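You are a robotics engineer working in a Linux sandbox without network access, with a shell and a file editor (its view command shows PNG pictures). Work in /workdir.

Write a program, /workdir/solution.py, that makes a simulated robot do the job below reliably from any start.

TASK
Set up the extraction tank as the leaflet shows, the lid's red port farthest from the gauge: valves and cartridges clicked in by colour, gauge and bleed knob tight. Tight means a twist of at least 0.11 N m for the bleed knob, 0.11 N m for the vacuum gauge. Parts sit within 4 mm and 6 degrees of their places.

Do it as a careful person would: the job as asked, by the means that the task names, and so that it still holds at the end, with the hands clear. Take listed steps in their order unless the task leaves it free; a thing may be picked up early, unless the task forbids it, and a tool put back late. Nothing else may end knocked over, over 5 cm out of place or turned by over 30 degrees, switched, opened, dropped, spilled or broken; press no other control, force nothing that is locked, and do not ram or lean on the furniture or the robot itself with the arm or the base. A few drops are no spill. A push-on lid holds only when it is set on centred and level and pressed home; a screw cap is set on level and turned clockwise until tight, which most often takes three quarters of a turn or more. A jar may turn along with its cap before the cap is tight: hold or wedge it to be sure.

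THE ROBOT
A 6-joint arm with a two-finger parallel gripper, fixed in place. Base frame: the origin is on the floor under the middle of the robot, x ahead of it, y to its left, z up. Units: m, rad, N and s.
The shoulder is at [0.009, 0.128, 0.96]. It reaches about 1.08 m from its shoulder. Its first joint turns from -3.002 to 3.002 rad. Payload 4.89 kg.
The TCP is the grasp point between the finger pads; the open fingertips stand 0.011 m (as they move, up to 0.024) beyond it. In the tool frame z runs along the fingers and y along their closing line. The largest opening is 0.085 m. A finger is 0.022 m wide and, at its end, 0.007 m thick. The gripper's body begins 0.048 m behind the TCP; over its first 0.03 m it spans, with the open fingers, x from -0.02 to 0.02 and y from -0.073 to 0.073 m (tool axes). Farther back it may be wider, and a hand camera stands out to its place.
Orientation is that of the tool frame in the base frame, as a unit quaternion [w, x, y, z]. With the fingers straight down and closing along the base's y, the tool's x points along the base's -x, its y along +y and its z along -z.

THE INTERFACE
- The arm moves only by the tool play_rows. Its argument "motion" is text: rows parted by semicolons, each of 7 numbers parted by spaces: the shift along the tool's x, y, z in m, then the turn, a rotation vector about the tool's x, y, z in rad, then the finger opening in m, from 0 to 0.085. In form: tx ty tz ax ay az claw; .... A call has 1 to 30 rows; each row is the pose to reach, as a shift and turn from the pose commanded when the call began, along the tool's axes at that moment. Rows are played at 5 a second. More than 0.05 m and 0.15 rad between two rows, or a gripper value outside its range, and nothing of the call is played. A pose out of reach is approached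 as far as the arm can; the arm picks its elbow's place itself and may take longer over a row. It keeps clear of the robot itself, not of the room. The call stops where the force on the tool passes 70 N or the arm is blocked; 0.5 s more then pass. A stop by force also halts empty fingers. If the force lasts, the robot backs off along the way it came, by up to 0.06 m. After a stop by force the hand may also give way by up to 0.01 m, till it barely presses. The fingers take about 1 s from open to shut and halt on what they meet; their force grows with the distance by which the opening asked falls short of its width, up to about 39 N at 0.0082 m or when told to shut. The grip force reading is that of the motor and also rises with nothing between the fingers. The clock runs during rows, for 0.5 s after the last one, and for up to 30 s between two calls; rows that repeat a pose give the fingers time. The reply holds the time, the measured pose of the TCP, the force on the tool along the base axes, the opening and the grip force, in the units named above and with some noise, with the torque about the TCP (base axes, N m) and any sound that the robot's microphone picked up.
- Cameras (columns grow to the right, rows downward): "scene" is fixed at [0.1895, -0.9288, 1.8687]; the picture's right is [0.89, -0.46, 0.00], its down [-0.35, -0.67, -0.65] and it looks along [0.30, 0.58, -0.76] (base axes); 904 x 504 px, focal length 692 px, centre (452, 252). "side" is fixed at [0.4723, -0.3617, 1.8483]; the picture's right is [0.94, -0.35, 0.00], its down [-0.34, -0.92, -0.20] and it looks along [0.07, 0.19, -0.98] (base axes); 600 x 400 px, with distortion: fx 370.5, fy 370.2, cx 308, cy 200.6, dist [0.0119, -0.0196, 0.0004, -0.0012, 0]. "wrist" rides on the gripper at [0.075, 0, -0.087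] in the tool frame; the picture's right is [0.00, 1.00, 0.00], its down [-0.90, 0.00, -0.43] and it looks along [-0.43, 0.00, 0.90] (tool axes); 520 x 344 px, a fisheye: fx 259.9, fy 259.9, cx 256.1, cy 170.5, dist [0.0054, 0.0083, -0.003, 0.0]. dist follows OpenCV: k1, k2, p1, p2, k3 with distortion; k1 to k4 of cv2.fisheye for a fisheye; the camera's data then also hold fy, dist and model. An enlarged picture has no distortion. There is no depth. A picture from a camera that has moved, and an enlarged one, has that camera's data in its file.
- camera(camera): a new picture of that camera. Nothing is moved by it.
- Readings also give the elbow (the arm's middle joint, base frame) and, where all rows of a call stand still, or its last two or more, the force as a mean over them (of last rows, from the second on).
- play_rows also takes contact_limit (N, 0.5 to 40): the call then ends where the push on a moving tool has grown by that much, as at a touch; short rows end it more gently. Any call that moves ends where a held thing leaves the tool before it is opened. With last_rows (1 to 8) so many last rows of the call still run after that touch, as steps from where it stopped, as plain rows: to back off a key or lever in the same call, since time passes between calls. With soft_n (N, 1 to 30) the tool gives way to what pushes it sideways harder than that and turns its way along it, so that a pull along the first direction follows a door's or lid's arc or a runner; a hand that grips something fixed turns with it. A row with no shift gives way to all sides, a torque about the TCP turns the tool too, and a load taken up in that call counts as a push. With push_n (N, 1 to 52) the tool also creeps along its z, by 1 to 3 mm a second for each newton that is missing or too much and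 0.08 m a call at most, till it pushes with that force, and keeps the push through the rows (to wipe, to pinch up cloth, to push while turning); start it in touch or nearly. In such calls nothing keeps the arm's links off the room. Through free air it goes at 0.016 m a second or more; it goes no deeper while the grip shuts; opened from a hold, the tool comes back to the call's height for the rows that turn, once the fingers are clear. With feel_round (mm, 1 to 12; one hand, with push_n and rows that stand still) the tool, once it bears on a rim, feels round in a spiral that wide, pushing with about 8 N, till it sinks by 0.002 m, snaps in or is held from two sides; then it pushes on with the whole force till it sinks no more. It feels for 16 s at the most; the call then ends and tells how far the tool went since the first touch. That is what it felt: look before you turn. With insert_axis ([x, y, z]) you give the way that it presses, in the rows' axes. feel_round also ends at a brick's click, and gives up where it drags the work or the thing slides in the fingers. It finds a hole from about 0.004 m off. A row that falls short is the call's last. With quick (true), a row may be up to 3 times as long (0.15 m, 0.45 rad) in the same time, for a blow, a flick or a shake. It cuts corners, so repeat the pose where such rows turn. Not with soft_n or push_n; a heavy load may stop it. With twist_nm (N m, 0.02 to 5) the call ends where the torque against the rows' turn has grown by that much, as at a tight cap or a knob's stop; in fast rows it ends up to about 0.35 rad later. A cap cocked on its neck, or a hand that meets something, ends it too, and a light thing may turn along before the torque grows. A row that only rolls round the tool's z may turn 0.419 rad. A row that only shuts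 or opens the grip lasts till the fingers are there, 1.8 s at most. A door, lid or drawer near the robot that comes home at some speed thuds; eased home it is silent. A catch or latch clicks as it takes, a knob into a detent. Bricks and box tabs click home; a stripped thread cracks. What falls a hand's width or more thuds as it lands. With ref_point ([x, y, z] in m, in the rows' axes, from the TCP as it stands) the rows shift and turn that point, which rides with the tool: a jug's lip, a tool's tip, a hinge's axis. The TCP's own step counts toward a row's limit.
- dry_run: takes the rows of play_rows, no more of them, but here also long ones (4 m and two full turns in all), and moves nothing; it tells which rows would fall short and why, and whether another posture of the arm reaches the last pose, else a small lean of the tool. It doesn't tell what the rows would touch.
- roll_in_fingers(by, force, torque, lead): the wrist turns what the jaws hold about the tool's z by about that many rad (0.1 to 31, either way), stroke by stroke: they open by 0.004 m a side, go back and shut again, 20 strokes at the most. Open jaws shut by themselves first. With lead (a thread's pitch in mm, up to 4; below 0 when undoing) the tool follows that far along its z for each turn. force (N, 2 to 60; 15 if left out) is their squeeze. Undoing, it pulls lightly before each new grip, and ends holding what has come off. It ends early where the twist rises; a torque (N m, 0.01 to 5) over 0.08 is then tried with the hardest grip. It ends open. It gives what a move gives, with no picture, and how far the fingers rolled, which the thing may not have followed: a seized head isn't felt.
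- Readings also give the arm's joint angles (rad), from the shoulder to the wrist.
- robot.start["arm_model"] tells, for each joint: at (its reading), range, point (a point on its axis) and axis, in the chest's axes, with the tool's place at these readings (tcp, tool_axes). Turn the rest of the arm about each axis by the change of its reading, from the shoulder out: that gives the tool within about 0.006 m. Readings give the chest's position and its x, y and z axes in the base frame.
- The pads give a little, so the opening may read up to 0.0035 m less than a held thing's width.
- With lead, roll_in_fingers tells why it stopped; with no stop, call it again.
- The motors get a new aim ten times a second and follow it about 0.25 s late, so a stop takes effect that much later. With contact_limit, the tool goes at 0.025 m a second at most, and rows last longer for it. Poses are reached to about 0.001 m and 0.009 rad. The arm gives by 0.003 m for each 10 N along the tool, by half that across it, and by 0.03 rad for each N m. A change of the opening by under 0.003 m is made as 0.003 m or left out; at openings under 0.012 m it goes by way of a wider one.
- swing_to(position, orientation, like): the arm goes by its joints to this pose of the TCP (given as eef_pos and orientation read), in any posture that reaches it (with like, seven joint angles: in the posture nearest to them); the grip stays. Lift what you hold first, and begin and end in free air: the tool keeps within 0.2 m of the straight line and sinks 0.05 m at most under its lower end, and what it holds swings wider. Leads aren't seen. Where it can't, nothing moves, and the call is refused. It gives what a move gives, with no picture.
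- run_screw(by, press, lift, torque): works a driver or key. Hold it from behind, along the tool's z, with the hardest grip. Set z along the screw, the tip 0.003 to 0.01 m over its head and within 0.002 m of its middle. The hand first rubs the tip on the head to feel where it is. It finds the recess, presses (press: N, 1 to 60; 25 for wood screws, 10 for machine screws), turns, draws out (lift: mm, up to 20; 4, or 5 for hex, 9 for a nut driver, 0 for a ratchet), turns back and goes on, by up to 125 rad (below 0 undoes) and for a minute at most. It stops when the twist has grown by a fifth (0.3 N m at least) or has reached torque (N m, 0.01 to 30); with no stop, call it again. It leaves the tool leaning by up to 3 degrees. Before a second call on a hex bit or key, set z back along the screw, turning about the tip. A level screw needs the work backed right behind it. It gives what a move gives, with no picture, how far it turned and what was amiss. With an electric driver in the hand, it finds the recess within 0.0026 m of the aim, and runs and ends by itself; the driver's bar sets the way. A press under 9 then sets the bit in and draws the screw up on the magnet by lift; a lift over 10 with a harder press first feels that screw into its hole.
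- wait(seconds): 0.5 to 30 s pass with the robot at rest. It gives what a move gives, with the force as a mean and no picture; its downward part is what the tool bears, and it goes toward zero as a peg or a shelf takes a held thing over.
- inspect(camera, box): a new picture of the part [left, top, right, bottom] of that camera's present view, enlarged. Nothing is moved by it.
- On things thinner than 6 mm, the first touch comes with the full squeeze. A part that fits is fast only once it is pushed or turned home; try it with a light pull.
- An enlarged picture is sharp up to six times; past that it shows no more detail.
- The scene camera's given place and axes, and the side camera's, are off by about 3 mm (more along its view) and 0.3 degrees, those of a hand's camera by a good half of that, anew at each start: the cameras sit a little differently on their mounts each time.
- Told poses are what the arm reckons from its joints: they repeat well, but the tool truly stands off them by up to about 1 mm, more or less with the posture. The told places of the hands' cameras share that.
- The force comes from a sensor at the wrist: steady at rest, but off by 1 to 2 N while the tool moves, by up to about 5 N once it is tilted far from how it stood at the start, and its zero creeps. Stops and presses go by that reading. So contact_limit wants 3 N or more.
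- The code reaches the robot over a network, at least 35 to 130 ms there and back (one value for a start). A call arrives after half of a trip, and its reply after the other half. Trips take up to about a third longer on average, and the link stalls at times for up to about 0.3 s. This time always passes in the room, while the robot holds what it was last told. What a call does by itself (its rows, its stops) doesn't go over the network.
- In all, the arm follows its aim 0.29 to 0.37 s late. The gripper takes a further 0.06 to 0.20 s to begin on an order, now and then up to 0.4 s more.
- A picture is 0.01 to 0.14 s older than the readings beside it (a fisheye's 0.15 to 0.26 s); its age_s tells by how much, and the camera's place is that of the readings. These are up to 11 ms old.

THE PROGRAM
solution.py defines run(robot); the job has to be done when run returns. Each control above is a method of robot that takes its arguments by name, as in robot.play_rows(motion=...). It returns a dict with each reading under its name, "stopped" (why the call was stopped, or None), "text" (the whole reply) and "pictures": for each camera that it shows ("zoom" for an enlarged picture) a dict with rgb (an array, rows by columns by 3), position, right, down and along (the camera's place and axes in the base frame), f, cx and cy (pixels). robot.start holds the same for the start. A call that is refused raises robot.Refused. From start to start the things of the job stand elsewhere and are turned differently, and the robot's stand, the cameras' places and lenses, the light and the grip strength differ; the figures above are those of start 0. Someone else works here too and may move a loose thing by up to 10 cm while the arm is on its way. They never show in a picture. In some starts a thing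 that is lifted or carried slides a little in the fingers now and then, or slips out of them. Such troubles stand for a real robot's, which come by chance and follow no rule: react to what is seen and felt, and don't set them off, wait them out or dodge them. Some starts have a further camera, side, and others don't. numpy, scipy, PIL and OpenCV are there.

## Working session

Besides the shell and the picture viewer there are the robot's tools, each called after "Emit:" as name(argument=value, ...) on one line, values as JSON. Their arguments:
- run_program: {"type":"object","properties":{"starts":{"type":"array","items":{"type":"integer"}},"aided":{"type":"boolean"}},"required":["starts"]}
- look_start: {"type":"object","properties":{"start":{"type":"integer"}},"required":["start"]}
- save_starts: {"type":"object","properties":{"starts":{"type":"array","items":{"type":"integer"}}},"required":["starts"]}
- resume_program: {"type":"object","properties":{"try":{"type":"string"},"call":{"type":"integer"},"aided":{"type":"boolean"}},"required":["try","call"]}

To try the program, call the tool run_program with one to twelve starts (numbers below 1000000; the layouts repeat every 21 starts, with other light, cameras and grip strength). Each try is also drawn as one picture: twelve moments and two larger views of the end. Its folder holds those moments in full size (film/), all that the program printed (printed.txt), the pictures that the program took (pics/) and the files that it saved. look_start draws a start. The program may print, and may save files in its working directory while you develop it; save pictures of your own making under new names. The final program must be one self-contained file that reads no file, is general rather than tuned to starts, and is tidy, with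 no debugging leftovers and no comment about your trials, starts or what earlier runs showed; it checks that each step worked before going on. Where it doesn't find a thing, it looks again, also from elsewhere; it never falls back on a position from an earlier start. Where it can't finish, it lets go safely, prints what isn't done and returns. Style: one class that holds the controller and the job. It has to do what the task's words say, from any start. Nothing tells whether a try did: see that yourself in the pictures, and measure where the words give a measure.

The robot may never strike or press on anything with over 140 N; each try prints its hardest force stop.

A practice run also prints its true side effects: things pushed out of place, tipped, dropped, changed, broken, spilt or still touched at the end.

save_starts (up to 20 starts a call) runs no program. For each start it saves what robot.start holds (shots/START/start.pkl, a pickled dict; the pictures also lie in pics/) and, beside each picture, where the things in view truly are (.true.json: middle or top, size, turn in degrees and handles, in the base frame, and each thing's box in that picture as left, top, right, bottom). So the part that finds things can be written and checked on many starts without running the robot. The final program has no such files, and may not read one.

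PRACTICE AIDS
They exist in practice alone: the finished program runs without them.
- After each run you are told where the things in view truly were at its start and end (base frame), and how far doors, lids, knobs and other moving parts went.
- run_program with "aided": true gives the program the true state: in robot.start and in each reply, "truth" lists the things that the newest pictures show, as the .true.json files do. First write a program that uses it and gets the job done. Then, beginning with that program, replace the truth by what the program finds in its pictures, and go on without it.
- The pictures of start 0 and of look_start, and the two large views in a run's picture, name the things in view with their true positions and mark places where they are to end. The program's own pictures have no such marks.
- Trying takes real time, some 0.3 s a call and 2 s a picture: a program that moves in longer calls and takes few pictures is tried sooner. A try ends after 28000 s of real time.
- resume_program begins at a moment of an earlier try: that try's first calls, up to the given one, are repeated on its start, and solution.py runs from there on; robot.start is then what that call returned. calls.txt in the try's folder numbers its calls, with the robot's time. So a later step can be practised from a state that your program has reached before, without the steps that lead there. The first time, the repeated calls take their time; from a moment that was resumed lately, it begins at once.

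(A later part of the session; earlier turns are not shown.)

```bash
cd /workdir; ls; ls runs | tail -30; wc -l src/*; for s in 44 47 54 57 61; do echo == $s; grep -E "TROUBLE|INJECT|GAVE UP|STOPPED" runs/032_start$s/log.txt | cut -c1-220; done
```

```text
dev
pics
runs
shots
solution.py
src
start0
027_start8
027_start9
028_start0
028_start11
028_start13
028_start16
028_start17
028_start23
028_start26
028_start35
028_start36
028_start7
029_start22
029_start24
029_start25
029_start27
029_start29
029_start30
029_start31
029_start33
029_start39
029_start40
032_start42
032_start44
032_start47
032_start48
032_start54
032_start57
032_start59
032_start61
  270 src/a_head.py
  464 src/b_vision.py
  119 src/bb_grips.py
  254 src/c_control.py
  167 src/d_job.py
  232 src/e_hand.py
  329 src/f_steps.py
 1835 total
== 44
INJECT vacuum gauge share 0.54 at mat [  18. -130.  159.] w 0.0
[430|188] TROUBLE injected drop  tcp [ 809.5 -179.2  896.9] w 0.0 F [-0.4  0.  -1. ] T [0.0, -0.04, 0.02]  
INJECT vial 4 share 0.60 at mat [  0. -74. 163.] w 0.0
[958|469] TROUBLE injected drop  tcp [ 792.8 -123.3  900.9] w 0.0 F [ 0.4  0.1 -1. ] T [0.02, 0.07, 0.0]  
[1055|525] TROUBLE there is no room for the fingers at the vial 4  tcp [ 788.1 -257.3  881.6] w 12.8 F [ 0.   0.9 -0.4] T [-0.11, 0.0, 0.02]  
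[1091|544] TROUBLE there is no room for the fingers at the vial 4  tcp [ 785.1 -255.2  884.2] w 12.8 F [ 0.3  0.1 -0.8] T [0.0, 0.02, -0.01]  
[1124|563] TROUBLE there is no room for the fingers at the vial 4  tcp [ 786.  -255.   882.6] w 12.8 F [ 0.3  0.5 -1.2] T [-0.06, 0.04, -0.01]  
GAVE UP vial 4 []
INJECT lid share 0.44 at mat [-10. 106. 156.] w 0.0
[1182|591] TROUBLE injected drop  tcp [785.8  19.6 903.6] w 0.0 F [-0.   0.  -0.7] T [0.01, 0.0, 0.02]  
INJECT yellow valve share 0.35 at mat [-74. 222. 184.] w 0.0
[1352|690] TROUBLE injected drop  tcp [728.3 146.2 933.4] w 0.0 F [-0.4  0.6 -1.2] T [-0.08, -0.03, 0.01]  
INJECT blue cartridge share 0.79 at mat [-140.   -1.   93.] w 0.0
[2136|1211] TROUBLE injected drop  tcp [652.5 -50.8 831.5] w 0.0 F [-0.5  1.1 -0.1] T [-0.16, -0.04, 0.01]  
== 47
INJECT vacuum gauge share 0.43 at mat [   5. -156.  159.] w 0.0
[428|184] TROUBLE injected drop  tcp [859.3 -79.7 907.5] w 0.0 F [-0.5 -0.6  0.1] T [0.13, -0.1, 0.0]  
INJECT vial holder share 0.47 at mat [-95. 123. 182.] w 0.0
[844|383] TROUBLE injected drop  tcp [770.1 142.5 929.9] w 0.0 F [-0.1  0.1 -0.2] T [0.01, 0.0, 0.01]  
INJECT vial 3 share 0.84 at mat [  1.  32. 115.] w 0.0
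[1070|520] TROUBLE injected drop  tcp [842.4  83.3 852.4] w 0.0 F [ 0.1 -0.4  0.2] T [0.06, -0.04, 0.04]  
INJECT lid share 0.77 at mat [  1.   1. 143.] w 0.0
[1316|669] TROUBLE injected drop  tcp [841.5  50.8 885.3] w 0.0 F [-0.5 -0.2  2.2] T [0.02, 0.0, 0.0]  
[1458|744] TROUBLE the lid did not go into its place  tcp [846.2  51.7 869. ] w 15.6 F [ 1.1 -3.7 -0.5] T [-0.03, -0.14, 0.01] in row 3: the force on the tool changed by as much a 
INJECT red valve share 0.25 at mat [-137.   87.  165.] w 0.0
[1670|884] TROUBLE injected drop  tcp [701.3 119.  913.4] w 0.0 F [ 0.1 -0.2  0.1] T [0.02, -0.01, 0.03]  
[1754|934] TROUBLE the yellow valve is no longer where it was  tcp [690.4  29.1 805.6] w 34.7 F [ 1.2 -2.2  0.3] T [0.26, 0.14, 0.15]  
[2237|1239] TROUBLE the green valve was not found  tcp [ 797.8 -419.3 1009.7] w 0.0 F [ 0.6 -0.8 -0.6] T [0.09, 0.07, 0.04]  
[2480|1390] TROUBLE the green valve was not found  tcp [ 814.6  470.3 1004.7] w 0.0 F [ 0.2 -0.6  0.2] T [0.07, 0.02, 0.05]  
[2729|1541] TROUBLE the green valve was not found  tcp [ 801.7 -409.1 1009.2] w 0.0 F [-0.4 -0.5  0.1] T [0.01, -0.07, 0.04]  
[2966|1692] TROUBLE the green valve was not found  tcp [ 818.9  463.6 1007.5] w 0.0 F [-0.2 -1.1  0.6] T [0.13, -0.06, 0.05]  
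GAVE UP green valve []
INJECT blue cartridge share 0.95 at mat [-150.    1.   34.] w 0.0
[3187|1825] TROUBLE injected drop  tcp [691.   50.9 783.7] w 0.0 F [-0.5 -0.9  0.9] T [0.09, -0.14, 0.03]  
== 54
INJECT bleed knob share 0.50 at mat [ -28. -168.  144.] w 0.0
[141|76] TROUBLE injected drop  tcp [ 484.5 -666.8  890.9] w 0.0 F [-0.4 -0.6  0.2] T [0.01, -0.07, 0.01]  
INJECT vial holder share 0.17 at mat [-206.  147.  181.] w 0.0
[916|417] TROUBLE injected drop  tcp [ 560.4 -381.1  928.9] w 0.0 F [ 0.3 -0.2  0.1] T [-0.02, 0.02, 0.0]  
[1021|473] TROUBLE the vial holder is no longer where it was  tcp [ 554.5 -346.2  852.4] w 33.9 F [ 0.4  0.1 -0.2] T [-0.01, 0.02, 0.03]  
INJECT vial 4 share 0.88 at mat [ -0.  72. 115.] w 0.0
[1202|573] TROUBLE injected drop  tcp [ 646.4 -543.9  854.8] w 0.0 F [ 0.2 -0.4 -0.1] T [0.01, 0.04, 0.02]  
INJECT lid share 0.27 at mat [-21. 214. 156.] w 0.0
[1509|759] TROUBLE injected drop  tcp [ 710.2 -457.   905.1] w 0.0 F [ 0.9 -0.4 -0.4] T [0.04, 0.12, 0.0]  
INJECT yellow valve share 0.24 at mat [-94. 330. 166.] w 0.0
[2112|1125] TROUBLE injected drop  tcp [ 750.7 -320.3  916.5] w 0.0 F [ 0.6  0.5 -0.4] T [-0.07, 0.13, -0.05]  
INJECT green cartridge share 0.70 at mat [-17. -46. 256.] w 0.0
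[2488|1354] TROUBLE injected drop  tcp [ 560.1 -613.3 1003.7] w 0.0 F [-0.2 -0.3 -1. ] T [-0.04, -0.14, 0.1]  
[2780|1550] TROUBLE there is no room for the fingers at the green cartridge  tcp [ 624.1 -710.6  970.9] w 0.0 F [-0.1  0.1 -1.3] T [-0.09, -0.03, 0.01]  
[2806|1566] TROUBLE there is no room for the fingers at the green cartridge  tcp [ 623.8 -710.1  970.9] w 0.0 F [ 0.6 -0.1 -1. ] T [-0.03, 0.03, 0.02]  
[2832|1582] TROUBLE there is no room for the fingers at the green cartridge  tcp [ 623.8 -710.7  971.3] w 0.0 F [ 0.4  0.  -1.3] T [-0.02, 0.07, 0.01]  
GAVE UP green cartridge []
== 57
INJECT vacuum gauge share 0.87 at mat [  17. -131.  118.] w 0.0
[443|191] TROUBLE injected drop  tcp [858.7 -81.9 866.4] w 0.0 F [ 0.6 -0.1  0. ] T [0.02, 0.07, -0.01]  
[709|343] TROUBLE the vacuum gauge was not found  tcp [ 803.6  413.3 1008.6] w 12.9 F [ 0.2 -0.1  0.8] T [0.02, 0.04, -0.01]  
[1006|494] TROUBLE the vacuum gauge was not found  tcp [ 828.3 -356.8 1009.6] w 12.9 F [0.2 0.  0.6] T [-0.02, 0.05, 0.0]  
[1303|645] TROUBLE the vacuum gauge was not found  tcp [ 811.5  429.1 1009.7] w 12.9 F [ 0.3 -0.1  1.2] T [0.02, 0.03, 0.0]  
GAVE UP vacuum gauge []
[1372|672] TROUBLE the arm stopped in row 4: the held thing left the tool; the commanded pose is now the measured one  tcp [672.4 265.9 929.3] w 0.0 F [-0.4  0.3  0.7] T [-0.05, -0.05, -0.01] in row 4: the held thing lef
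INJECT vial 2 share 0.47 at mat [ -21. -110.  166.] w 0.0
[1599|809] TROUBLE injected drop  tcp [830.6 -21.6 913.6] w 0.0 F [-0.4  0.4  0.5] T [-0.05, -0.09, 0.01]  
INJECT lid share 0.29 at mat [-18. 178. 153.] w 0.0
[1917|1009] TROUBLE injected drop  tcp [826.5 190.8 902. ] w 0.0 F [-0.4  1.1  0.7] T [-0.18, -0.04, 0.01]  
INJECT green valve share 0.75 at mat [-148.   48.   96.] w 0.0
[2406|1334] TROUBLE injected drop  tcp [692.8  96.7 832.9] w 0.0 F [0.4 1.  1.1] T [-0.15, 0.06, -0.01]  heard: thud
[2666|1486] TROUBLE the green valve was not found  tcp [ 801.7 -413.3 1009.2] w 12.9 F [-0.2  1.2  1. ] T [-0.18, -0.02, -0.01]  
[2953|1637] TROUBLE the green valve was not found  tcp [ 814.5  472.1 1004.8] w 12.9 F [-0.5 -0.1  1.4] T [-0.01, -0.02, -0.01]  
[3232|1788] TROUBLE the green valve was not found  tcp [ 797.4 -421.4 1008.8] w 12.9 F [-1.6  1.1  1.1] T [-0.17, -0.19, -0.02]  
GAVE UP green valve []
[3450|1913] TROUBLE the arm stopped in row 8: the held thing left the tool; the commanded pose is now the measured one  tcp [ 726.  -182.7  971.1] w 0.0 F [-2.1  1.1  1.2] T [-0.18, -0.28, 0.0] in row 8: the held thing l
[3794|2133] TROUBLE the yellow cartridge was not found  tcp [ 843.  -327.5 1008.3] w 0.0 F [-1.   0.9  1.1] T [-0.13, -0.13, -0.02]  
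[4074|2284] TROUBLE the yellow cartridge was not found  tcp [ 791.   391.2 1010. ] w 0.0 F [-0.9  0.2  0.4] T [-0.05, -0.11, -0.02]  
[4331|2435] TROUBLE the yellow cartridge was not found  tcp [ 843.5 -328.1 1010. ] w 0.0 F [-0.6  0.1  0.9] T [-0.08, -0.08, -0.03]  
GAVE UP yellow cartridge []
== 61
INJECT vacuum gauge share 0.53 at mat [  18. -130.  159.] w 0.0
[431|186] TROUBLE injected drop  tcp [810.4  68.7 896.7] w 0.0 F [ 0.   0.3 -0. ] T [-0.04, 0.0, 0.01]  
INJECT vial holder share 0.23 at mat [-187.  -58.  183.] w 0.0
[896|408] TROUBLE injected drop  tcp [642.8 152.4 930.4] w 0.0 F [-0.3  0.1  0.4] T [-0.03, -0.02, 0.0]  
INJECT vial 1 share 0.16 at mat [-195. -366.  175.] w 0.0
[1230|615] TROUBLE injected drop  tcp [ 617.8 -134.1  922.1] w 0.0 F [-0.1 -0.2  0.3] T [-0.03, 0.0, 0.0]  
INJECT lid share 0.49 at mat [-10. 106. 150.] w 0.0
[1424|719] TROUBLE injected drop  tcp [785.6 269.  897. ] w 0.0 F [0.2 0.2 0.3] T [-0.05, 0.02, -0.01]  
INJECT yellow valve share 0.97 at mat [-150.    1.   41.] w 0.0
[1698|884] TROUBLE injected drop  tcp [644.8 199.3 788.4] w 0.0 F [-0.1  0.5  1.4] T [-0.06, -0.04, 0.0]  
[1796|941] TROUBLE the red valve is not between the fingers  tcp [628.1 216.  776.2] w 20.3 F [0.7 0.6 4.6] T [-0.01, 0.05, -0.01]  
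[1845|967] TROUBLE the red valve is not between the fingers  tcp [625.4 214.5 776.9] w 20.3 F [0.9 1.1 4.2] T [-0.05, 0.04, -0.03]  
INJECT yellow cartridge share 0.86 at mat [-16.  32. 209.] w 0.0
[2542|1401] TROUBLE injected drop  tcp [775.1 230.7 947.6] w 0.0 F [1.  0.9 1.7] T [-0.13, 0.29, -0.05]  heard: thud, thud
[2895|1654] TROUBLE the yellow cartridge was not found  tcp [ 746.8  540.8 1009. ] w 0.0 F [-0.3  0.4  0.8] T [-0.03, -0.08, 0.0]  
[3092|1805] TROUBLE the yellow cartridge was not found  tcp [ 788.2 -189.7 1008.2] w 0.0 F [0.  1.1 0.9] T [-0.11, -0.01, -0.01]  
[3291|1956] TROUBLE the yellow cartridge was not found  tcp [ 741.7  543.7 1006.4] w 0.0 F [0.  0.7 1.4] T [-0.08, 0.01, -0.01]  
GAVE UP yellow cartridge []
```

```bash
cd /workdir; cat src/f_steps.py
```

```text
    # ------------------------------------------------------------ checking the tank

    def seat_of(self, thing):
        """The pose in which a thing is to end."""
        kind, first_word = thing.model.kind, thing.name.split()[0]
        if kind in ('knob', 'gauge'):
            return self.tank.pose @ frame(np.array(TANK_PORTS[thing.name]) * MM - 0.01 * Z)
        if kind in ('holder', 'lid'):
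            return self.tank.pose @ frame((0.03 if kind == 'holder' else 0.09) * Z)
        if kind == 'vial':
            return self.holder.pose @ frame((0, VIAL_HOLES[thing.name] * MM, -0.02))
        return self.lid.pose @ frame((0, LID_PORTS[first_word] * MM, -0.02 if kind == 'valve' else 0.007))

    def look_down(self, radius=0.085, distance=0.22):
        """Pictures of both halves of the tank from above."""
        halves = [apply(self.tank.pose, (0, y, 0.085)) for y in (-0.07, 0.07)]
        halves.sort(key=lambda point: np.linalg.norm(point - self.tool[:3, 3]))
        return [self.view_from(point, radius, distance) for point in halves]

    def mask(self, views, kinds):
        """Copies of the views, without the things of these kinds that are in their places."""
        copies = [Record(**{**vars(view), 'inner': view.inner.copy(), 'unclaimed': view.clear.copy()})
                  for view in views]
        for view, thing in itertools.product(copies, self.things.values()):
            if thing.placed and thing.model.kind in kinds:
                blank(view, view.inner, thing.model, thing.pose)
                blank(view, view.unclaimed, thing.model, thing.pose)
        return copies

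    def port_match(self, pose, views):
        """How well the views show the ports, and what is on them, with the tank at a pose.
        They tell its place along its length better than the rim's short end, which may be covered."""
        return sum(colour_match(thing.model, pose @ inverse(self.tank.pose) @ thing.pose, views)[0]
                   for thing in self.things.values() if thing.placed and thing.model.kind in ('tank', 'knob', 'gauge'))

    def tank_shift(self, views, reach):
        """How the views show the tank to have slid, and how surely. Once the lid sits on it, that
        tells best; while the lid lies askew on it, there is nothing to go by."""
        lid, seat = self.lid.pose, self.seat_of(self.lid)
        if self.lid.placed:
            pose, quality = settle(LID, lid, self.mask(views, ('valve', 'cartridge')))
            self.note('follow', self.lid, pose, quality, views, lid)
            is_askew = lean(pose) > 0.03 or pose[2, 3] > seat[2, 3] + 4 * MM
            return frame() if is_askew else footprint(pose) @ inverse(footprint(lid)), quality
        if lid is not None and np.linalg.norm(lid[:3, 3] - seat[:3, 3]) < 0.04:
            return frame(), 1.0
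        pose, quality = fit_rim(self.tank.pose, self.mask(views, ('knob', 'gauge')), reach)
        step = max(np.arange(-0.03, 0.03, MM), key=lambda step: self.port_match(pose @ frame(step * Y), views))
        if abs(step) > 4.5 * MM:
            pose = pose @ frame(step * Y)
        self.note('follow', Record(name='tank', model=RIM), pose, quality, views, self.tank.pose)
        return pose @ inverse(self.tank.pose), quality

    def follow_tank(self):
        """Measures the tank anew, with all that sits on it, as it may have slid; gives the views."""
        for radius, distance, reach in ((0.085, 0.22, 0.025), (0.2, 0.36, 0.11), (0.085, 0.22, 0.025)):
            views = self.look_down(radius, distance)
            shift, quality = self.tank_shift(views, reach)
            if quality > 0.4:
                for thing in self.things.values():
                    if thing.placed:
                        thing.pose = shift @ thing.pose
                if reach < 0.1:
                    return views
        raise Trouble('the tank is no longer where it was')

    def sits(self, thing, pose, slack=0.0):
        """Whether a pose is a thing's place, or that up to some slack above it."""
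        local = inverse(self.seat_of(thing)) @ pose
        is_turned = thing is self.lid and abs(heading(local)) > 0.1
        return (np.linalg.norm(local[:2, 3]) < 4 * MM and -4 * MM < local[2, 3] < 4 * MM + slack
                and lean(pose) < (0.03 if thing.model.flat else 0.08 + 6 * slack) and not is_turned)

    def is_seen_seated(self, thing, views):
        """Whether the views show a thing in its place; if so, its pose is brought up to date."""
        model, seat = thing.model, self.seat_of(thing)
        above = {'holder': ('vial',), 'lid': ('valve', 'cartridge')}.get(model.kind, ())
        views = [view for view in self.mask(views, above) if share_in_view(view, model, seat) > 0.3]
        if not views:
            return False
        if model.flat:
            pose, quality = settle(model, seat @ frame(turn=np.pi * Z * (thing.pose[:3, 0] @ seat[:3, 0] < 0)), views)
        else:
            pose = fit_edges(model, seat, views, [0.001, 0.001, 0.001, 0.02, 0.02, 1e-4], (1.5, 1, 0.6))
            quality = match(model, pose, views)
        self.note('confirm', thing, pose, quality, views, seat)
        if quality < model.least or not self.sits(thing, pose):
            return False
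        thing.pose = pose if model.flat else seat
        return True

    # ------------------------------------------------------------ the steps of the leaflet

    def screwing_hand(self, thing):
        """How far the fingers may turn to either side at a port, and the tool's pose by that angle
        and by the height that the thread has yet to go."""
        is_gauge = thing.model.kind == 'gauge'
        grip = frame((0.032 if is_gauge else 0.015) * Z, np.pi * Y) @ frame(-fingertip(2 * thing.model.grip[0]) * Z)
        middle = min((self.seat_of(thing) @ frame(turn=side * np.pi / 2 * Z) @ grip for side in (1, -1)),
                     key=lambda tool: abs(self.posture(tool).roll))
        return 0.42 if is_gauge else 0.7, lambda angle, height: raised(middle, max(height, 0)) @ frame(turn=angle * Z)

    def start_thread(self, thing):
        """Sets the knob or the gauge on its port and turns it until the thread holds it."""
        seat = self.seat_of(thing)
        swing, tool_at = self.screwing_hand(thing)
        lowest_foot = 0.03 if thing.model.kind == 'gauge' else 0.012
        plan = self.fetch(thing, [seat], lambda grip: 0.0 if grip.angle == 0 and grip.foot > lowest_foot else None)
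        height = self.lower(frame(seat[:3, 3], heading(tool_at(-swing, 0) @ plan.in_hand) * Z), 0.01)
        for _ in range(3):
            if not 0.001 < height < 0.014:
                break
            start = self.aim
            self.play([start @ frame(share * 2 * swing * THREAD_LEAD * Z, share * 2 * swing * Z)
                       for share in np.linspace(0, 1, 12)], twist_nm=0.1)
            self.play([raised(self.aim, 0.0025)] * 6)
            pull = plan.idle_force[2] - self.force[2]
            self.play([raised(self.aim, -0.0025)] * 3)
            self.note(f'pull {pull:.1f}', thing)
            if pull > 2.5:
                thing.placed = True
                self.let_go(plan.grip.width + 0.007)
                thing.pose = raised(seat, height - 2 * swing * THREAD_LEAD)
                return
            self.glide(raised(start, 0.002))
            self.feel_round(2)
            self.ease_off()
            self.glide(raised(self.tool, 0.001))
            self.creep(raised(self.tool, -0.012))
            height = self.height_over(seat)
        raise Trouble(f'the thread of the {thing.name} did not take')

    def tighten(self, thing):
        """Screws the knob or the gauge down, stroke by stroke, until the wrist feels it tight."""
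        swing, tool_at = self.screwing_hand(thing)
        wide = 2 * thing.model.grip[0] + 0.007
        height = thing.pose[2, 3] - self.seat_of(thing)[2, 3]
        angles = np.linspace(-swing, swing, int(2 * swing / 0.135) + 2)
        self.opening = wide
        self.travel(tool_at(swing, height + 0.02))
        self.home_in(tool_at(swing, height + 0.02))
        if self.descend(tool_at(swing, height)) > 4.5 * MM:
            raise Trouble(f'the fingers met something at the {thing.name}')
        angle, idle, twists = swing, [], []
        for _ in range(80):
            back = [tool_at(step, height) for step in (angle, *angles[angles <= angle][::-1], -swing, -swing)]
            self.play(back, [wide] * (len(back) - 2) + [0.0] * 2)
            if abs(self.width + 0.007 - wide) > 0.004:
                raise Trouble(f'the fingers did not find the {thing.name} on its port')
            idle.append(self.reply['torque'][2])
            angle = swing
            if not self.play([tool_at(step, height - (step + swing) * THREAD_LEAD) for step in angles], twist_nm=0.07):
                angle = heading(inverse(tool_at(0, 0)) @ self.tool)
                twists = twists[-1:]
                while angle < swing + 0.05 and not self.is_tight(twists):
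                    angle += 0.02
                    self.play([tool_at(angle, height - (angle + swing) * THREAD_LEAD)] * 2)
                    twists.append(self.reply['torque'][2] - np.mean(idle[-10:]))
                self.note(f'twists {np.round(twists, 2)} h {height * 1e3:.1f} n {len(idle)}', thing)
            height -= (angle + swing) * THREAD_LEAD
            if self.is_tight(twists) or height < -0.005:
                break
        self.set_opening(wide)
        self.glide(raised(self.tool, 0.03), step=0.01)
        thing.pose = raised(self.seat_of(thing), max(height, 0))
        if not self.is_tight(twists) or height > 0.003:
            raise Trouble(f'the {thing.name} did not come tight')
        self.follow_tank()

    @staticmethod
    def is_tight(twists):
        """Whether the last twists that the wrist felt are safely above what counts as tight."""
        return len(twists) > 0 and (twists[-1] > 2 * TIGHT or len(twists) > 2 and np.mean(twists[-3:]) > 1.5 * TIGHT)

    def set_in(self, thing):
        """Lowers the holder, a vial or the lid into its place."""
        seat, kind = self.seat_of(thing), thing.model.kind
        goals = [seat, seat @ frame(turn=np.pi * Z)] if kind == 'holder' else [seat]
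        plan = self.fetch(thing, goals, lambda grip: 0.0 if abs(grip.angle) < 0.3 else None)
        depth = {'holder': 0.072, 'vial': 0.02, 'lid': 0.008}[kind]
        margin = min(0.45 * depth, 0.007)
        if margin < self.lower(plan.goal, depth) < depth + 4 * MM:
            self.feel_round(4)
            self.descend(self.tool_for(raised(plan.goal, -0.003)))
            self.note('felt %.1f' % (1e3 * self.height_over(plan.goal)), self.held.thing)
        if self.height_over(plan.goal) > margin:
            raise Trouble(f'the {thing.name} did not go into its place')
        self.let_go(plan.give.opening)
        thing.placed = True
        if thing is self.lid:
            thing.pose = seat

    def look_over(self, thing):
        """Makes sure by sight that the holder, a vial or the lid sits in its place."""
        views = self.follow_tank()
        if thing.model.kind == 'vial':
            self.is_seen_seated(self.holder, views)
        if not self.is_seen_seated(thing, views):
            thing.placed = False
            raise Trouble(f'the {thing.name} does not sit in its place')

    def plug_in(self, thing):
        """Sticks a valve into its port of the lid, or a cartridge into its valve."""
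        stem = thing.model.prisms[0].high

        def rise(grip):
            needed = max(stem + 0.0015 - grip.foot, 0.0)
            return needed if needed <= (0.01 if thing.model.kind == 'valve' else 0) else None

        plan = self.fetch(thing, [self.seat_of(thing)], rise)
        if self.lower(plan.goal, stem, plan.rise) > stem + 3 * MM:
            raise Trouble(f'the {thing.name} met something above its place')
        entered = 0.017 if thing.model.kind == 'valve' else 0.0082
        if self.bear_down((6, 9)) > entered:
            self.feel_round(4)
        self.bear_down((9, 12))
        if self.bear_down((15,), gives_way=False) > entered:
            raise Trouble(f'the {thing.name} did not go into its place')
        self.bear_down(range(19, 28 if plan.rise else 60, 4), gives_way=False)
        self.note('stuck %.1f' % (1e3 * self.height_over(plan.goal)), thing)
        if thing.model.kind == 'cartridge' and not self.has_clicked and thing.troubles < self.TRIES / 2:
            raise Trouble(f'the {thing.name} did not click in')
        self.let_go(plan.give.opening)
        thing.placed = True

    def pressing_hand(self, point):
        """The tool's pose, leaning no more than the arm's reach asks for, whose shut fingertips rest on a point."""
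        outward = self.posture(frame(point, np.pi * Y)).outward
        facing = frame(point, np.arctan2(outward[1], outward[0]) * Z)
        for tilt in np.arange(0, 0.7, 0.1):
            edge = np.array([0, 0.007 * (tilt > 0), fingertip(0.0)])
            tool = facing @ frame(turn=-tilt * Y) @ frame(turn=np.pi / 2 * Z) @ frame(turn=np.pi * Y) @ frame(-edge)
            if self.reachable(raised(tool, 0.04)):
                break
        return tool

    def press_home(self, thing):
        """Presses a valve or a cartridge with the shut fingertips, ever harder, until it clicks."""
        seat, stem = self.seat_of(thing), thing.model.prisms[0].high
        tool = self.pressing_hand(apply(seat, thing.model.corners[:, 2].max() * Z))
        self.travel(raised(tool, stem + 0.008))
        self.set_opening(0.0)
        self.home_in(raised(tool, stem + 0.008))
        self.descend(raised(tool, -0.004))
        thing.placed = -0.003 < self.tool[2, 3] - tool[2, 3] < stem
        self.note('press touch %.1f' % (1e3 * (self.tool[2, 3] - tool[2, 3])), thing)
        if not thing.placed:
            raise Trouble(f'the {thing.name} does not stand in its place')
        for depth in np.arange(0.002, 0.018, 0.003):
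            self.play(self.line(self.aim, raised(tool, -depth), 0.0015) + [raised(tool, -depth)] * 2, contact_limit=40)
            self.note('press %.0f %.1f' % (1e3 * depth, 1e3 * (self.tool[2, 3] - tool[2, 3])), thing)
            if self.has_clicked or self.force[2] > 48:
                break
        thing.placed = self.has_clicked or -0.004 < self.tool[2, 3] - tool[2, 3] < 0.001
        self.glide(raised(self.tool, 0.04), step=0.01)
        if not thing.placed:
            raise Trouble(f'the {thing.name} did not click in')
        thing.pose = seat
        self.follow_tank()

    def do_step(self, thing):
        """Puts a thing in its place, unless it is there already, and finishes that step."""
        kind, self.has_clicked = thing.model.kind, False
        place, finish = ((self.start_thread, self.tighten) if kind in ('knob', 'gauge') else
                         (self.plug_in, self.press_home) if kind in ('valve', 'cartridge') else
                         (self.set_in, self.look_over))
        if not thing.placed:
            self.locate(thing)
            slack = 0.0 if place == self.set_in else thing.model.prisms[0].high - 0.005
            thing.placed = self.sits(thing, thing.pose, slack)
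        if not thing.placed:
            place(thing)
        finish(thing)
        thing.done = True

    def undone(self):
        """The things still to do, in the leaflet's order. Among those of one kind, the ones that
        gave trouble come last, and the highest first, as they are most in the way of the others."""
        things = [thing for thing in self.things.values() if thing is not self.tank and not thing.done]
        return sorted(things, key=lambda thing: (ORDER.index(thing.model.kind), thing.troubles // 2,
                                                 0 if thing.pose is None else -self.top(thing)))

    def look_at_cartridges(self):
        """Takes up again any cartridge that is not seen in its place."""
        views = [self.view_from(apply(self.lid.pose, (0, y, 0.045)), 0.09, 0.28, tilt=0.75) for y in (-0.03, 0.03)]
        for thing in self.things.values():
            if thing.model.kind == 'cartridge' and thing.done and not self.is_seen_seated(thing, views):
                thing.placed = thing.done = False
                thing.troubles += 1

    def work(self):
        """Does the steps of the leaflet, going on from a clear state whenever one goes wrong."""
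        if self.mat is None:
            self.survey(self.find_tank())
        is_upset = False
        while undone := self.undone():
            if undone[0].troubles >= self.TRIES:
                raise Trouble(f'the {undone[0].name} could not be put in its place')
            try:
                if is_upset:
                    self.recover()
                    self.follow_tank()
                is_upset = False
                self.do_step(undone[0])
                if len(undone) == 1 or undone[0].model.kind == 'cartridge' and not self.has_clicked:
                    self.look_at_cartridges()
            except (Trouble, self.robot.Refused) as trouble:
                self.note(f'TROUBLE {trouble}')
                undone[0].troubles += 1
                is_upset = True

    def run(self):
        """Does the job, leaves the hand empty and clear, and tells how it went."""
        try:
            self.work()
        except Exception as error:
            print(f'Stopped: {error}.')
            self.note('STOPPED ' + __import__('traceback').format_exc())
        if self.mat is not None:
            with contextlib.suppress(Trouble, self.robot.Refused):
                self.recover()
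                self.glide(self.drawn_in(raised(self.tool, 0.05)))
        names = ', '.join(thing.name for thing in self.undone())
        print(f'Not done: {names}.' if names else 'The tank is set up.')


def run(robot):
    TankSetup(robot).run()
```

```bash
cd /workdir; cat src/d_job.py src/e_hand.py
```

```text
    # ------------------------------------------------------------ keeping track of things

    def loose(self):
        return [thing for thing in self.things.values()
                if not thing.placed and not (self.held and thing is self.held.thing)]

    def others(self, *excluded):
        """The shapes and poses of the known things but these."""
        return [(thing.model, thing.pose) for thing in self.things.values()
                if thing.pose is not None and not any(thing is other for other in excluded)]

    def claim(self, views, obstacles):
        for view in views:
            view.unclaimed = view.clear.copy()
            for model, pose in obstacles + [(LEAFLET, self.mat @ LEAFLET_PLACE)]:
                claim_pixels(view, model, pose)

    def find_tank(self):
        """Finds the tank, the mat and the hand camera's true place; gives the views of the bench."""
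        for attempt in range(3):
            self.mat = self.find_mat()
            if self.mat is None:
                self.glide(frame(0.1 * Z, (-0.4, 0.8, 0)[attempt] * Z) @ self.tool)
                continue
            views = self.overview(0.04 * attempt)
            self.gains = balance(views)
            for view in views:
                develop(view, self.gains)
            guesses = self.mat, search(TANK, views, (self.mat, (-0.15, -0.25), (0.1, 0), 0))[0]
            pose, quality = max((settle(TANK, guess, best_views(TANK, guess, views)) for guess in guesses
                                 if guess is not None and len(best_views(TANK, guess, views)) > 1),
                                key=lambda pair: pair[1], default=(None, 0))
            if quality > TANK.least:
                break
        else:
            raise Trouble('the tank was not found')
        self.tank.pose, self.tank.placed = pose, True
        ports = apply(pose, np.mean(list(TANK_PORTS.values()), 0) * MM)
        ways = (0.2, 0.2, -1.5), (0.36, 0.1, -1.5), (0.2, 0.1, 0), (0.24, 0.95, 0), (0.2, 0.2, 1.5), (0.36, 0.1, 1.5)
        close = [self.view_from(ports, 0.055, distance, tilt=tilt, spin=spin) for distance, tilt, spin in ways]
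        self.correction = fit_camera([self.tank], close, self.correction, (5, 4, 3, 2, 1.5, 1, 0.7, 0.5))
        self.correction = fit_camera([self.tank], close + views, self.correction, (1.5, 1, 0.7, 0.5, 0.4))
        self.mat = max((fit_edges(MAT, guess, views, [0.004, 0.004, 0.004, 1e-4, 1e-4, 0.02], (4, 3, 2, 1.5, 1))
                        for guess in (self.tank.pose, self.mat)), key=lambda pose: edge_match(MAT, pose, views))
        return views

    def survey(self, views=None):
        """Finds all things that are not yet in their places."""
        self.surveys += 1
        views = views or self.overview(0.05 * np.sin(2.4 * self.surveys))
        loose = self.loose()
        self.claim(views, self.others(*loose))
        for thing in loose:
            thing.pose = None
        regions = [(self.mat, (-0.3, -0.58), (0.16, 0.52), 0)]
        if self.surveys > 1:
            tank = apply(inverse(self.mat), self.tank.pose[:3, 3])[:2]
            floors = 0.035, 0.088 if self.lid.placed else 0.07
            regions += [(self.mat, tank - (0.06, 0.16), tank + (0.06, 0.12), floor) for floor in floors]
        identify(loose, views, regions, self.others())
        self.note('survey ' + ', '.join(thing.name for thing in loose if thing.pose is None))

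    def examine(self, thing):
        """Measures a thing and its neighbours from close by; tells whether it is where it was."""
        model = thing.model
        point = apply(thing.pose, model.middle)
        radius, distance = model.size + (0.02 if model.flat else 0.045), 0.28 if model.flat else 0.24
        angles = [(-0.45, 0.1), (0, 0.6), (0.45, 0.1)]
        if model.kind == 'vial' and not is_standing(thing.pose):
            outward = self.posture(frame(point, np.pi * Y)).outward
            axis = thing.pose[:3, 2] * np.sign(thing.pose[:3, 2] @ outward)
            angles.append((0.7 * axis @ np.cross(Z, outward), 0.9 * axis @ outward))
        views = [self.view_from(point, radius, distance, sideways=sideways, tilt=tilt) for sideways, tilt in angles]
        for other in self.loose():
            if other is not thing and other.pose is not None and len(best_views(other.model, other.pose, views)) > 2:
                self.claim(views, self.others(other))
                pose, quality = settle(other.model, other.pose, views)
                if quality > other.model.least + 0.1 and np.linalg.norm(pose[:3, 3] - other.pose[:3, 3]) < 0.008:
                    other.pose = pose
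        self.claim(views, self.others(thing))
        pose, quality = settle(model, thing.pose, views)
        if not model.flat:
            near = apply(inverse(self.mat), point)[:2]
            floor = max(apply(pose, model.corners)[:, 2].min() - self.mat[2, 3] - 0.015, 0)
            region = self.mat, near - 0.035, near + 0.035, floor
            pose, quality = max((pose, quality - oddness(model, pose, region) + 0.03),
                                search(model, views, region, self.others(thing)), key=lambda pair: pair[1])
        self.note('examine', thing, pose, quality, views)
        if quality < model.least:
            return False
        thing.pose = mouth_up(pose, views) if model.kind == 'vial' else pose
        return True

    def locate(self, thing):
        """Makes sure of where a thing is, searching the whole bench if need be."""
        for attempt in range(4):
            if attempt or thing.pose is None:
                self.survey()
            if thing.pose is not None and self.examine(thing):
                return
        raise Trouble(f'the {thing.name} was not found')

    # ------------------------------------------------------------ planning grips

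    def stance(self, ground, bare, tool, width, gaps):
        """How good it is for the hand to come down to a pose, and the best of the gaps to leave
        between each finger and a thing of that width; None if it can't be there.

        ground is the relief of the bench with the thing, and bare that without it.
        """
        tilt = np.arccos(np.clip(-tool[2, 2], -1, 1))
        if tilt > 1.15 or headroom(bare, apply(tool, gap_points(round(width, 4))), 1).min() < 0.5 * MM:
            return None
        if not (self.reachable(tool, 0.1) and self.reachable(raised(tool, 0.06), 0.1)):
            return None
        posture = self.posture(tool)
        if headroom(ground, posture.joints, 55).min() < 0.065:
            return None
        options = []
        for gap in gaps:
            opening = min(width + 2 * gap, self.WIDE)
            fingers, body = (apply(tool, points) for points in hand_points(round(opening, 4)))
            if roomy := sum(headroom(ground, body, margin).min() > 0.002 for margin in (5, 8)):
                clear = sum(headroom(ground, fingers, margin).min() > 0.8 * MM for margin in FINGER_MARGINS)
                options += [((0, 2, 3, 3.5)[clear - 1] + 2 * (roomy - 2), opening)] if clear else []
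        if not options:
            return None
        room, opening = max(options)
        return Record(tool=tool, opening=opening,
                      merit=room - 1.6 * tilt ** 2 - 0.12 * abs(posture.roll) - 2 * ramp(posture.bend, 0.6, 0.9))

    def plan(self, thing, goals, grips, rise=lambda grip: 0.0):
        """The best way to take a thing and bring it to one of the goal poses, or None.

        rise tells for a grip how far above the goal the thing is let go; None rules the grip out.
        """
        model = thing.model
        bare, taking = relief(self.mat, self.others(thing)), relief(self.mat, self.others())
        giving = relief(self.mat, self.others(thing) + [(model, goals[0])]) if len(goals) < 3 else bare
        best = None
        for grip in sorted(grips, key=lambda grip: -grip.firmness):
            if rise(grip) is None:
                continue
            bonus = grip.firmness - 150 * rise(grip)
            if best and bonus + 7 < best.merit:
                continue

            def first(poses, ground, gaps):
                stances = [self.stance(ground, bare, pose @ grip.tool, grip.width, gaps) for pose in poses]
                return max(filter(None, stances), key=lambda stance: stance.merit, default=None)

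            ends = [raised(goal, rise(grip)) for goal in goals]
            if model.flat:
                pairs = [([thing.pose @ spin], [end @ spin for end in ends]) for spin in spun(frame(), 24)]
            else:
                pairs = [(spun(thing.pose, 24),
                          [pose for end in ends for pose in spun(end, 24 if is_standing(end) else 2)])]
            for starts, finishes in pairs:
                take = first(starts, taking, (0.0025, 0.004, 0.006, 0.009))
                give = take and first(finishes, giving, (0.003, 0.005))
                if give and (not best or bonus + take.merit + give.merit > best.merit):
                    in_hand = inverse(take.tool) @ (thing.pose if model.flat else take.tool @ inverse(grip.tool))
                    best = Record(thing=thing, grip=grip, take=take, give=give, in_hand=in_hand,
                                  goal=raised(give.tool @ in_hand, -rise(grip)), rise=rise(grip),
                                  merit=bonus + take.merit + give.merit)
        return best

    # ------------------------------------------------------------ taking and carrying

    def creep(self, target, limit=4.0):
        """Moves slowly to a pose, but only up to a touch; gives the distance that is left."""
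        self.glide(target, step=0.003, contact_limit=limit)
        return np.linalg.norm(target[:3, 3] - self.tool[:3, 3])

    def descend(self, target):
        """Creeps down to a pose, going on after a stop until the tool is there or gets no further."""
        left = self.creep(target)
        while left > 4.5 * MM:
            before, left = left, self.creep(target)
            if left > before - MM:
                break
        return left

    def ease_off(self):
        """Stops pushing."""
        self.play([self.tool] * 2)

    def holding(self):
        if self.held is None:
            return False
        least = 0.0025 if self.held.grip.angle is None else self.held.grip.width - 0.0035
        return least < self.width < self.held.grip.width + 0.0025

    def check_hold(self):
        if not self.holding():
            raise Trouble(f'the {self.held.thing.name} is not between the fingers')

    def take(self, plan):
        """Grips a thing as planned and lifts it."""
        thing, model = plan.thing, plan.thing.model
        self.opening = plan.take.opening
        self.travel(raised(plan.take.tool, 0.03))
        views = [self.picture(apply(thing.pose, model.middle), model.size + 0.012)]
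        self.claim(views, self.others(thing))
        pose = self.refit_at_rest(thing, views)
        quality = match(model, pose, views)
        self.note('late', thing, pose, quality, views, thing.pose)
        if quality < 0.12:
            thing.pose = None
            raise Trouble(f'the {thing.name} is no longer where it was')
        target = pose @ inverse(thing.pose) @ plan.take.tool
        thing.pose = target @ plan.in_hand
        self.home_in(raised(target, 0.028))
        if self.descend(target) > 2.5 * MM and self.creep(target) > 2.5 * MM:
            raise Trouble(f'the fingers met something beside the {thing.name}')
        if self.reply['stopped']:
            self.glide(raised(self.tool, MM))
        plan.in_hand = centred(inverse(self.tool) @ thing.pose, plan.grip)
        self.held = plan
        self.set_opening(0.0)
        self.note('closed', thing)
        self.check_hold()
        if self.creep(raised(self.tool, 0.025), 10) > 5 * MM:
            raise Trouble(f'the {thing.name} did not come up')
        self.check_hold()
        thing.pose = None

    def refit_at_rest(self, thing, views):
        """A thing's pose after it may have rolled or rocked a little."""
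        if thing.model.flat or is_standing(thing.pose):
            return thing.pose
        start = spun(thing.pose, 1)[0]
        pose = fit_edges(thing.model, start, views, [2e-4, 0.002, 2e-4, 0.05, 0.003, 1e-4], (3, 2, 1.2, 0.8, 0.5))
        return pose @ inverse(start) @ thing.pose

    def check_in_hand(self):
        """Measures how the held thing sits between the fingers."""
        self.check_hold()
        held, model = self.held, self.held.thing.model
        pose = self.tool @ held.in_hand
        views = [self.picture(apply(pose, model.middle), model.size + 0.012)]
        held.idle_force = self.force
        fitted = pose if held.grip.angle is None else fit_held(model, pose, views)
        self.note('in hand', held.thing, fitted, match(model, fitted, views), views, pose)
        held.in_hand = inverse(self.tool) @ fitted

    def tool_for(self, pose):
        """The tool's pose that brings the held thing to a pose."""
        return pose @ inverse(self.held.in_hand)

    def lower(self, goal, depth, rise=0.0):
        """Carries the held thing over a goal that lies at a depth and lowers it up to a touch,
        or to a rise above the goal; gives how high above the goal it then is."""
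        self.travel(self.tool_for(raised(goal, depth + 0.015)))
        self.check_in_hand()
        self.home_in(self.tool_for(raised(goal, depth + 0.005)))
        self.descend(self.tool_for(raised(goal, rise or -0.003)))
        self.check_hold()
        self.note('lowered %.1f' % (1e3 * self.height_over(goal)), self.held.thing)
        return self.height_over(goal)

    def height_over(self, goal):
        return (self.tool @ self.held.in_hand)[2, 3] - goal[2, 3]

    def feel_round(self, radius):
        """Feels round with the held thing, pushing lightly downwards, until it sinks in."""
        down = [round(-value, 4) for value in self.tool[2, :3]]
        self.play([self.aim] * 8, push_n=6, insert_axis=down, feel_round=radius)
        self.check_hold()

    def bear_down(self, loads, gives_way=True):
        """Pushes the held thing down with one load after the other, until it clicks or is as low as
        planned; gives how high above its goal it then is.

        The hand either gives way to the sides, or keeps its line so that the thing can't tip over.
        """
        held = self.held
        self.pause()
        start = self.tool
        for load in loads:
            if self.has_clicked or self.height_over(held.goal) < held.rise + 0.3 * MM:
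                break
            axes = self.tool[:3, :3]
            shift = axes @ (self.GIVE * ((self.force - held.idle_force - load * Z) @ axes))
            if not gives_way:
                shift[:2] = start[:2, 3] - self.tool[:2, 3]
            self.play([frame(share * shift) @ self.aim for share in (0.5, 1)], contact_limit=40)
            self.pause()
            self.note('bear %d h %.1f dF %s' % (load, 1e3 * self.height_over(held.goal), (self.force - held.idle_force).round(1)), held.thing)
        self.check_hold()
        return self.height_over(held.goal)

    def let_go(self, opening):
        """Opens the fingers and draws them up; notes where the thing was left."""
        self.ease_off()
        self.held.thing.pose = self.tool @ self.held.in_hand
        self.held = None
        self.set_opening(opening)
        self.glide(raised(self.tool, 0.03), step=0.01)

    # ------------------------------------------------------------ making room

    def resting_poses(self, thing, upright, to_regrip=True):
        """For each way that a thing may point, upright or lying, its roomiest spot on the robot's side
        of the mat; to_regrip asks for spots from which the hand can take it by its top end."""
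        model = thing.model
        ground = relief(self.mat, self.others(thing))
        room = MM * cv2.distanceTransform(np.uint8(np.abs(ground.heights[1]) < MM), cv2.DIST_L2, 5)
        places = level_grid((-0.2, -0.36), (-0.06, 0.34), 0.005).reshape(-1, 1, 3)
        grips = sorted(across_grips(model), key=lambda grip: -grip.firmness - 100 * grip.foot)
        grips = [next(grip for grip in grips if np.isclose(grip.angle, angle) and (upright or grip.depth < 6.5 * MM))
                 for angle in ((0,) if upright else (np.pi / 4, -np.pi / 4))]
        poses = []
        for angle in np.linspace(0, 2 * np.pi, 2 if upright else 12, endpoint=False):
            turned = frame(turn=angle * Z) @ frame(turn=(0 if upright else -np.pi / 2) * Y) @ frame(-model.middle)
            corners = apply(turned, model.corners)
            cells = np.int32(((places + corners)[..., :2] - RELIEF_CORNER) / MM)
            merit = np.minimum(room[cells[..., 0], cells[..., 1]].min(1), 0.06)
            merit -= 0.03 * np.linalg.norm(places[:, 0] - (-0.15, 0, 0), axis=1)
            while merit.max() > 0:
                place = places[merit.argmax(), 0]
                pose = self.mat @ frame(place - corners[:, 2].min() * Z) @ turned
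                if not to_regrip or any(self.stance(ground, ground, spin @ grip.tool, grip.width, (0.006,))
                                        for grip in grips for spin in spun(pose, 12 if upright else 2)):
                    poses.append((merit.max(), pose))
                    break
                merit[np.linalg.norm(places[:, 0] - place, axis=1) < 0.03] = 0
        best = max((merit for merit, _ in poses), default=0)
        return [pose for merit, pose in poses if merit > 0.5 * best]

    def set_down(self, goal):
        self.lower(goal, 0.0)
        self.let_go(self.held.give.opening)

    def restage(self, thing):
        """Moves a thing to a free spot, upright if it has to be and can be; tells whether there was a way."""
        model = thing.model
        grips = across_grips(model)
        ways = [(True, True, grips)] * (model.kind not in ('valve', 'cartridge'))
        ways += [(False, to_regrip, choice) for to_regrip in (True, False) for choice in (grips, rough_grips(model))
                 if not model.flat]
        for upright, to_regrip, choice in ways:
            goals = [goal for goal in self.resting_poses(thing, upright, to_regrip)
                     if goal[:3, 2] @ thing.pose[:3, 2] < 0.9 or np.linalg.norm(goal[:3, 3] - thing.pose[:3, 3]) > 0.03]
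            if goals and (plan := self.plan(thing, goals, choice)):
                self.note(f'restage upright={upright} angle={plan.grip.angle}', thing)
                self.take(plan)
                self.set_down(plan.goal)
                return True
        return False

    def make_room(self, thing):
        """Moves a thing that can't be taken as needed to a free spot, or else what lies nearest to it."""
        if self.restage(thing):
            return
        middle = apply(thing.pose, thing.model.middle)
        gaps = [(np.linalg.norm(apply(other.pose, other.model.corners) - middle, axis=1).min(), other)
                for other in self.loose() if other is not thing and other.pose is not None]
        for gap, other in sorted(gaps, key=lambda pair: pair[0]):
            if gap < 0.07 and self.examine(other) and self.restage(other):
                return
        raise Trouble(f'there is no room for the fingers at the {thing.name}')

    def fetch(self, thing, goals, rise):
        """Takes a thing in such a way that it can be brought to one of the goals."""
        for _ in range(5):
            if plan := self.plan(thing, goals, across_grips(thing.model), rise):
                self.note(f'plan angle={np.degrees(plan.grip.angle):.0f} firm={plan.grip.firmness:.1f} foot={plan.grip.foot * 1e3:.1f} rise={plan.rise * 1e3:.1f} merit={plan.merit:.1f} open={plan.take.opening * 1e3:.1f}', thing)
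                self.take(plan)
                return plan
            self.make_room(thing)
            self.locate(thing)
        raise Trouble(f'the {thing.name} could not be taken')

    def put_away(self):
        """Sets the held thing down on a free spot that suits its grip, or else where it came from."""
        held, thing = self.held, self.held.thing
        self.ease_off()
        if self.creep(raised(self.tool, 0.025), 8) > 5 * MM:
            raise Trouble(f'the {thing.name} did not come up')
        goals = self.resting_poses(thing, True, False) if thing.model.kind not in ('valve', 'cartridge') else []
        if not thing.model.flat:
            goals = [pose for goal in goals + self.resting_poses(thing, False, False) for pose in spun(goal, 72)]
        bare = relief(self.mat, self.others(thing))
        stances = [self.stance(bare, bare, self.tool_for(goal), held.grip.width, (0.003, 0.005)) for goal in goals]
        held.give = max(filter(None, stances), key=lambda stance: stance.merit, default=held.take)
        self.set_down(held.give.tool @ held.in_hand)

    def recover(self):
        """Empties the hand and brings it up after a step went wrong."""
        if self.held and self.held.thing.pose is None and self.width > 0.0025:
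            with contextlib.suppress(Trouble):
                self.put_away()
        if self.holding():
            self.let_go(self.held.give.opening)
        elif self.held:
            self.held = None
            self.set_opening(min(self.width + 0.013, self.WIDE))
        self.glide(raised(self.tool, max(self.ceiling() - self.lowest(self.tool), 0.01)), step=0.01)
```

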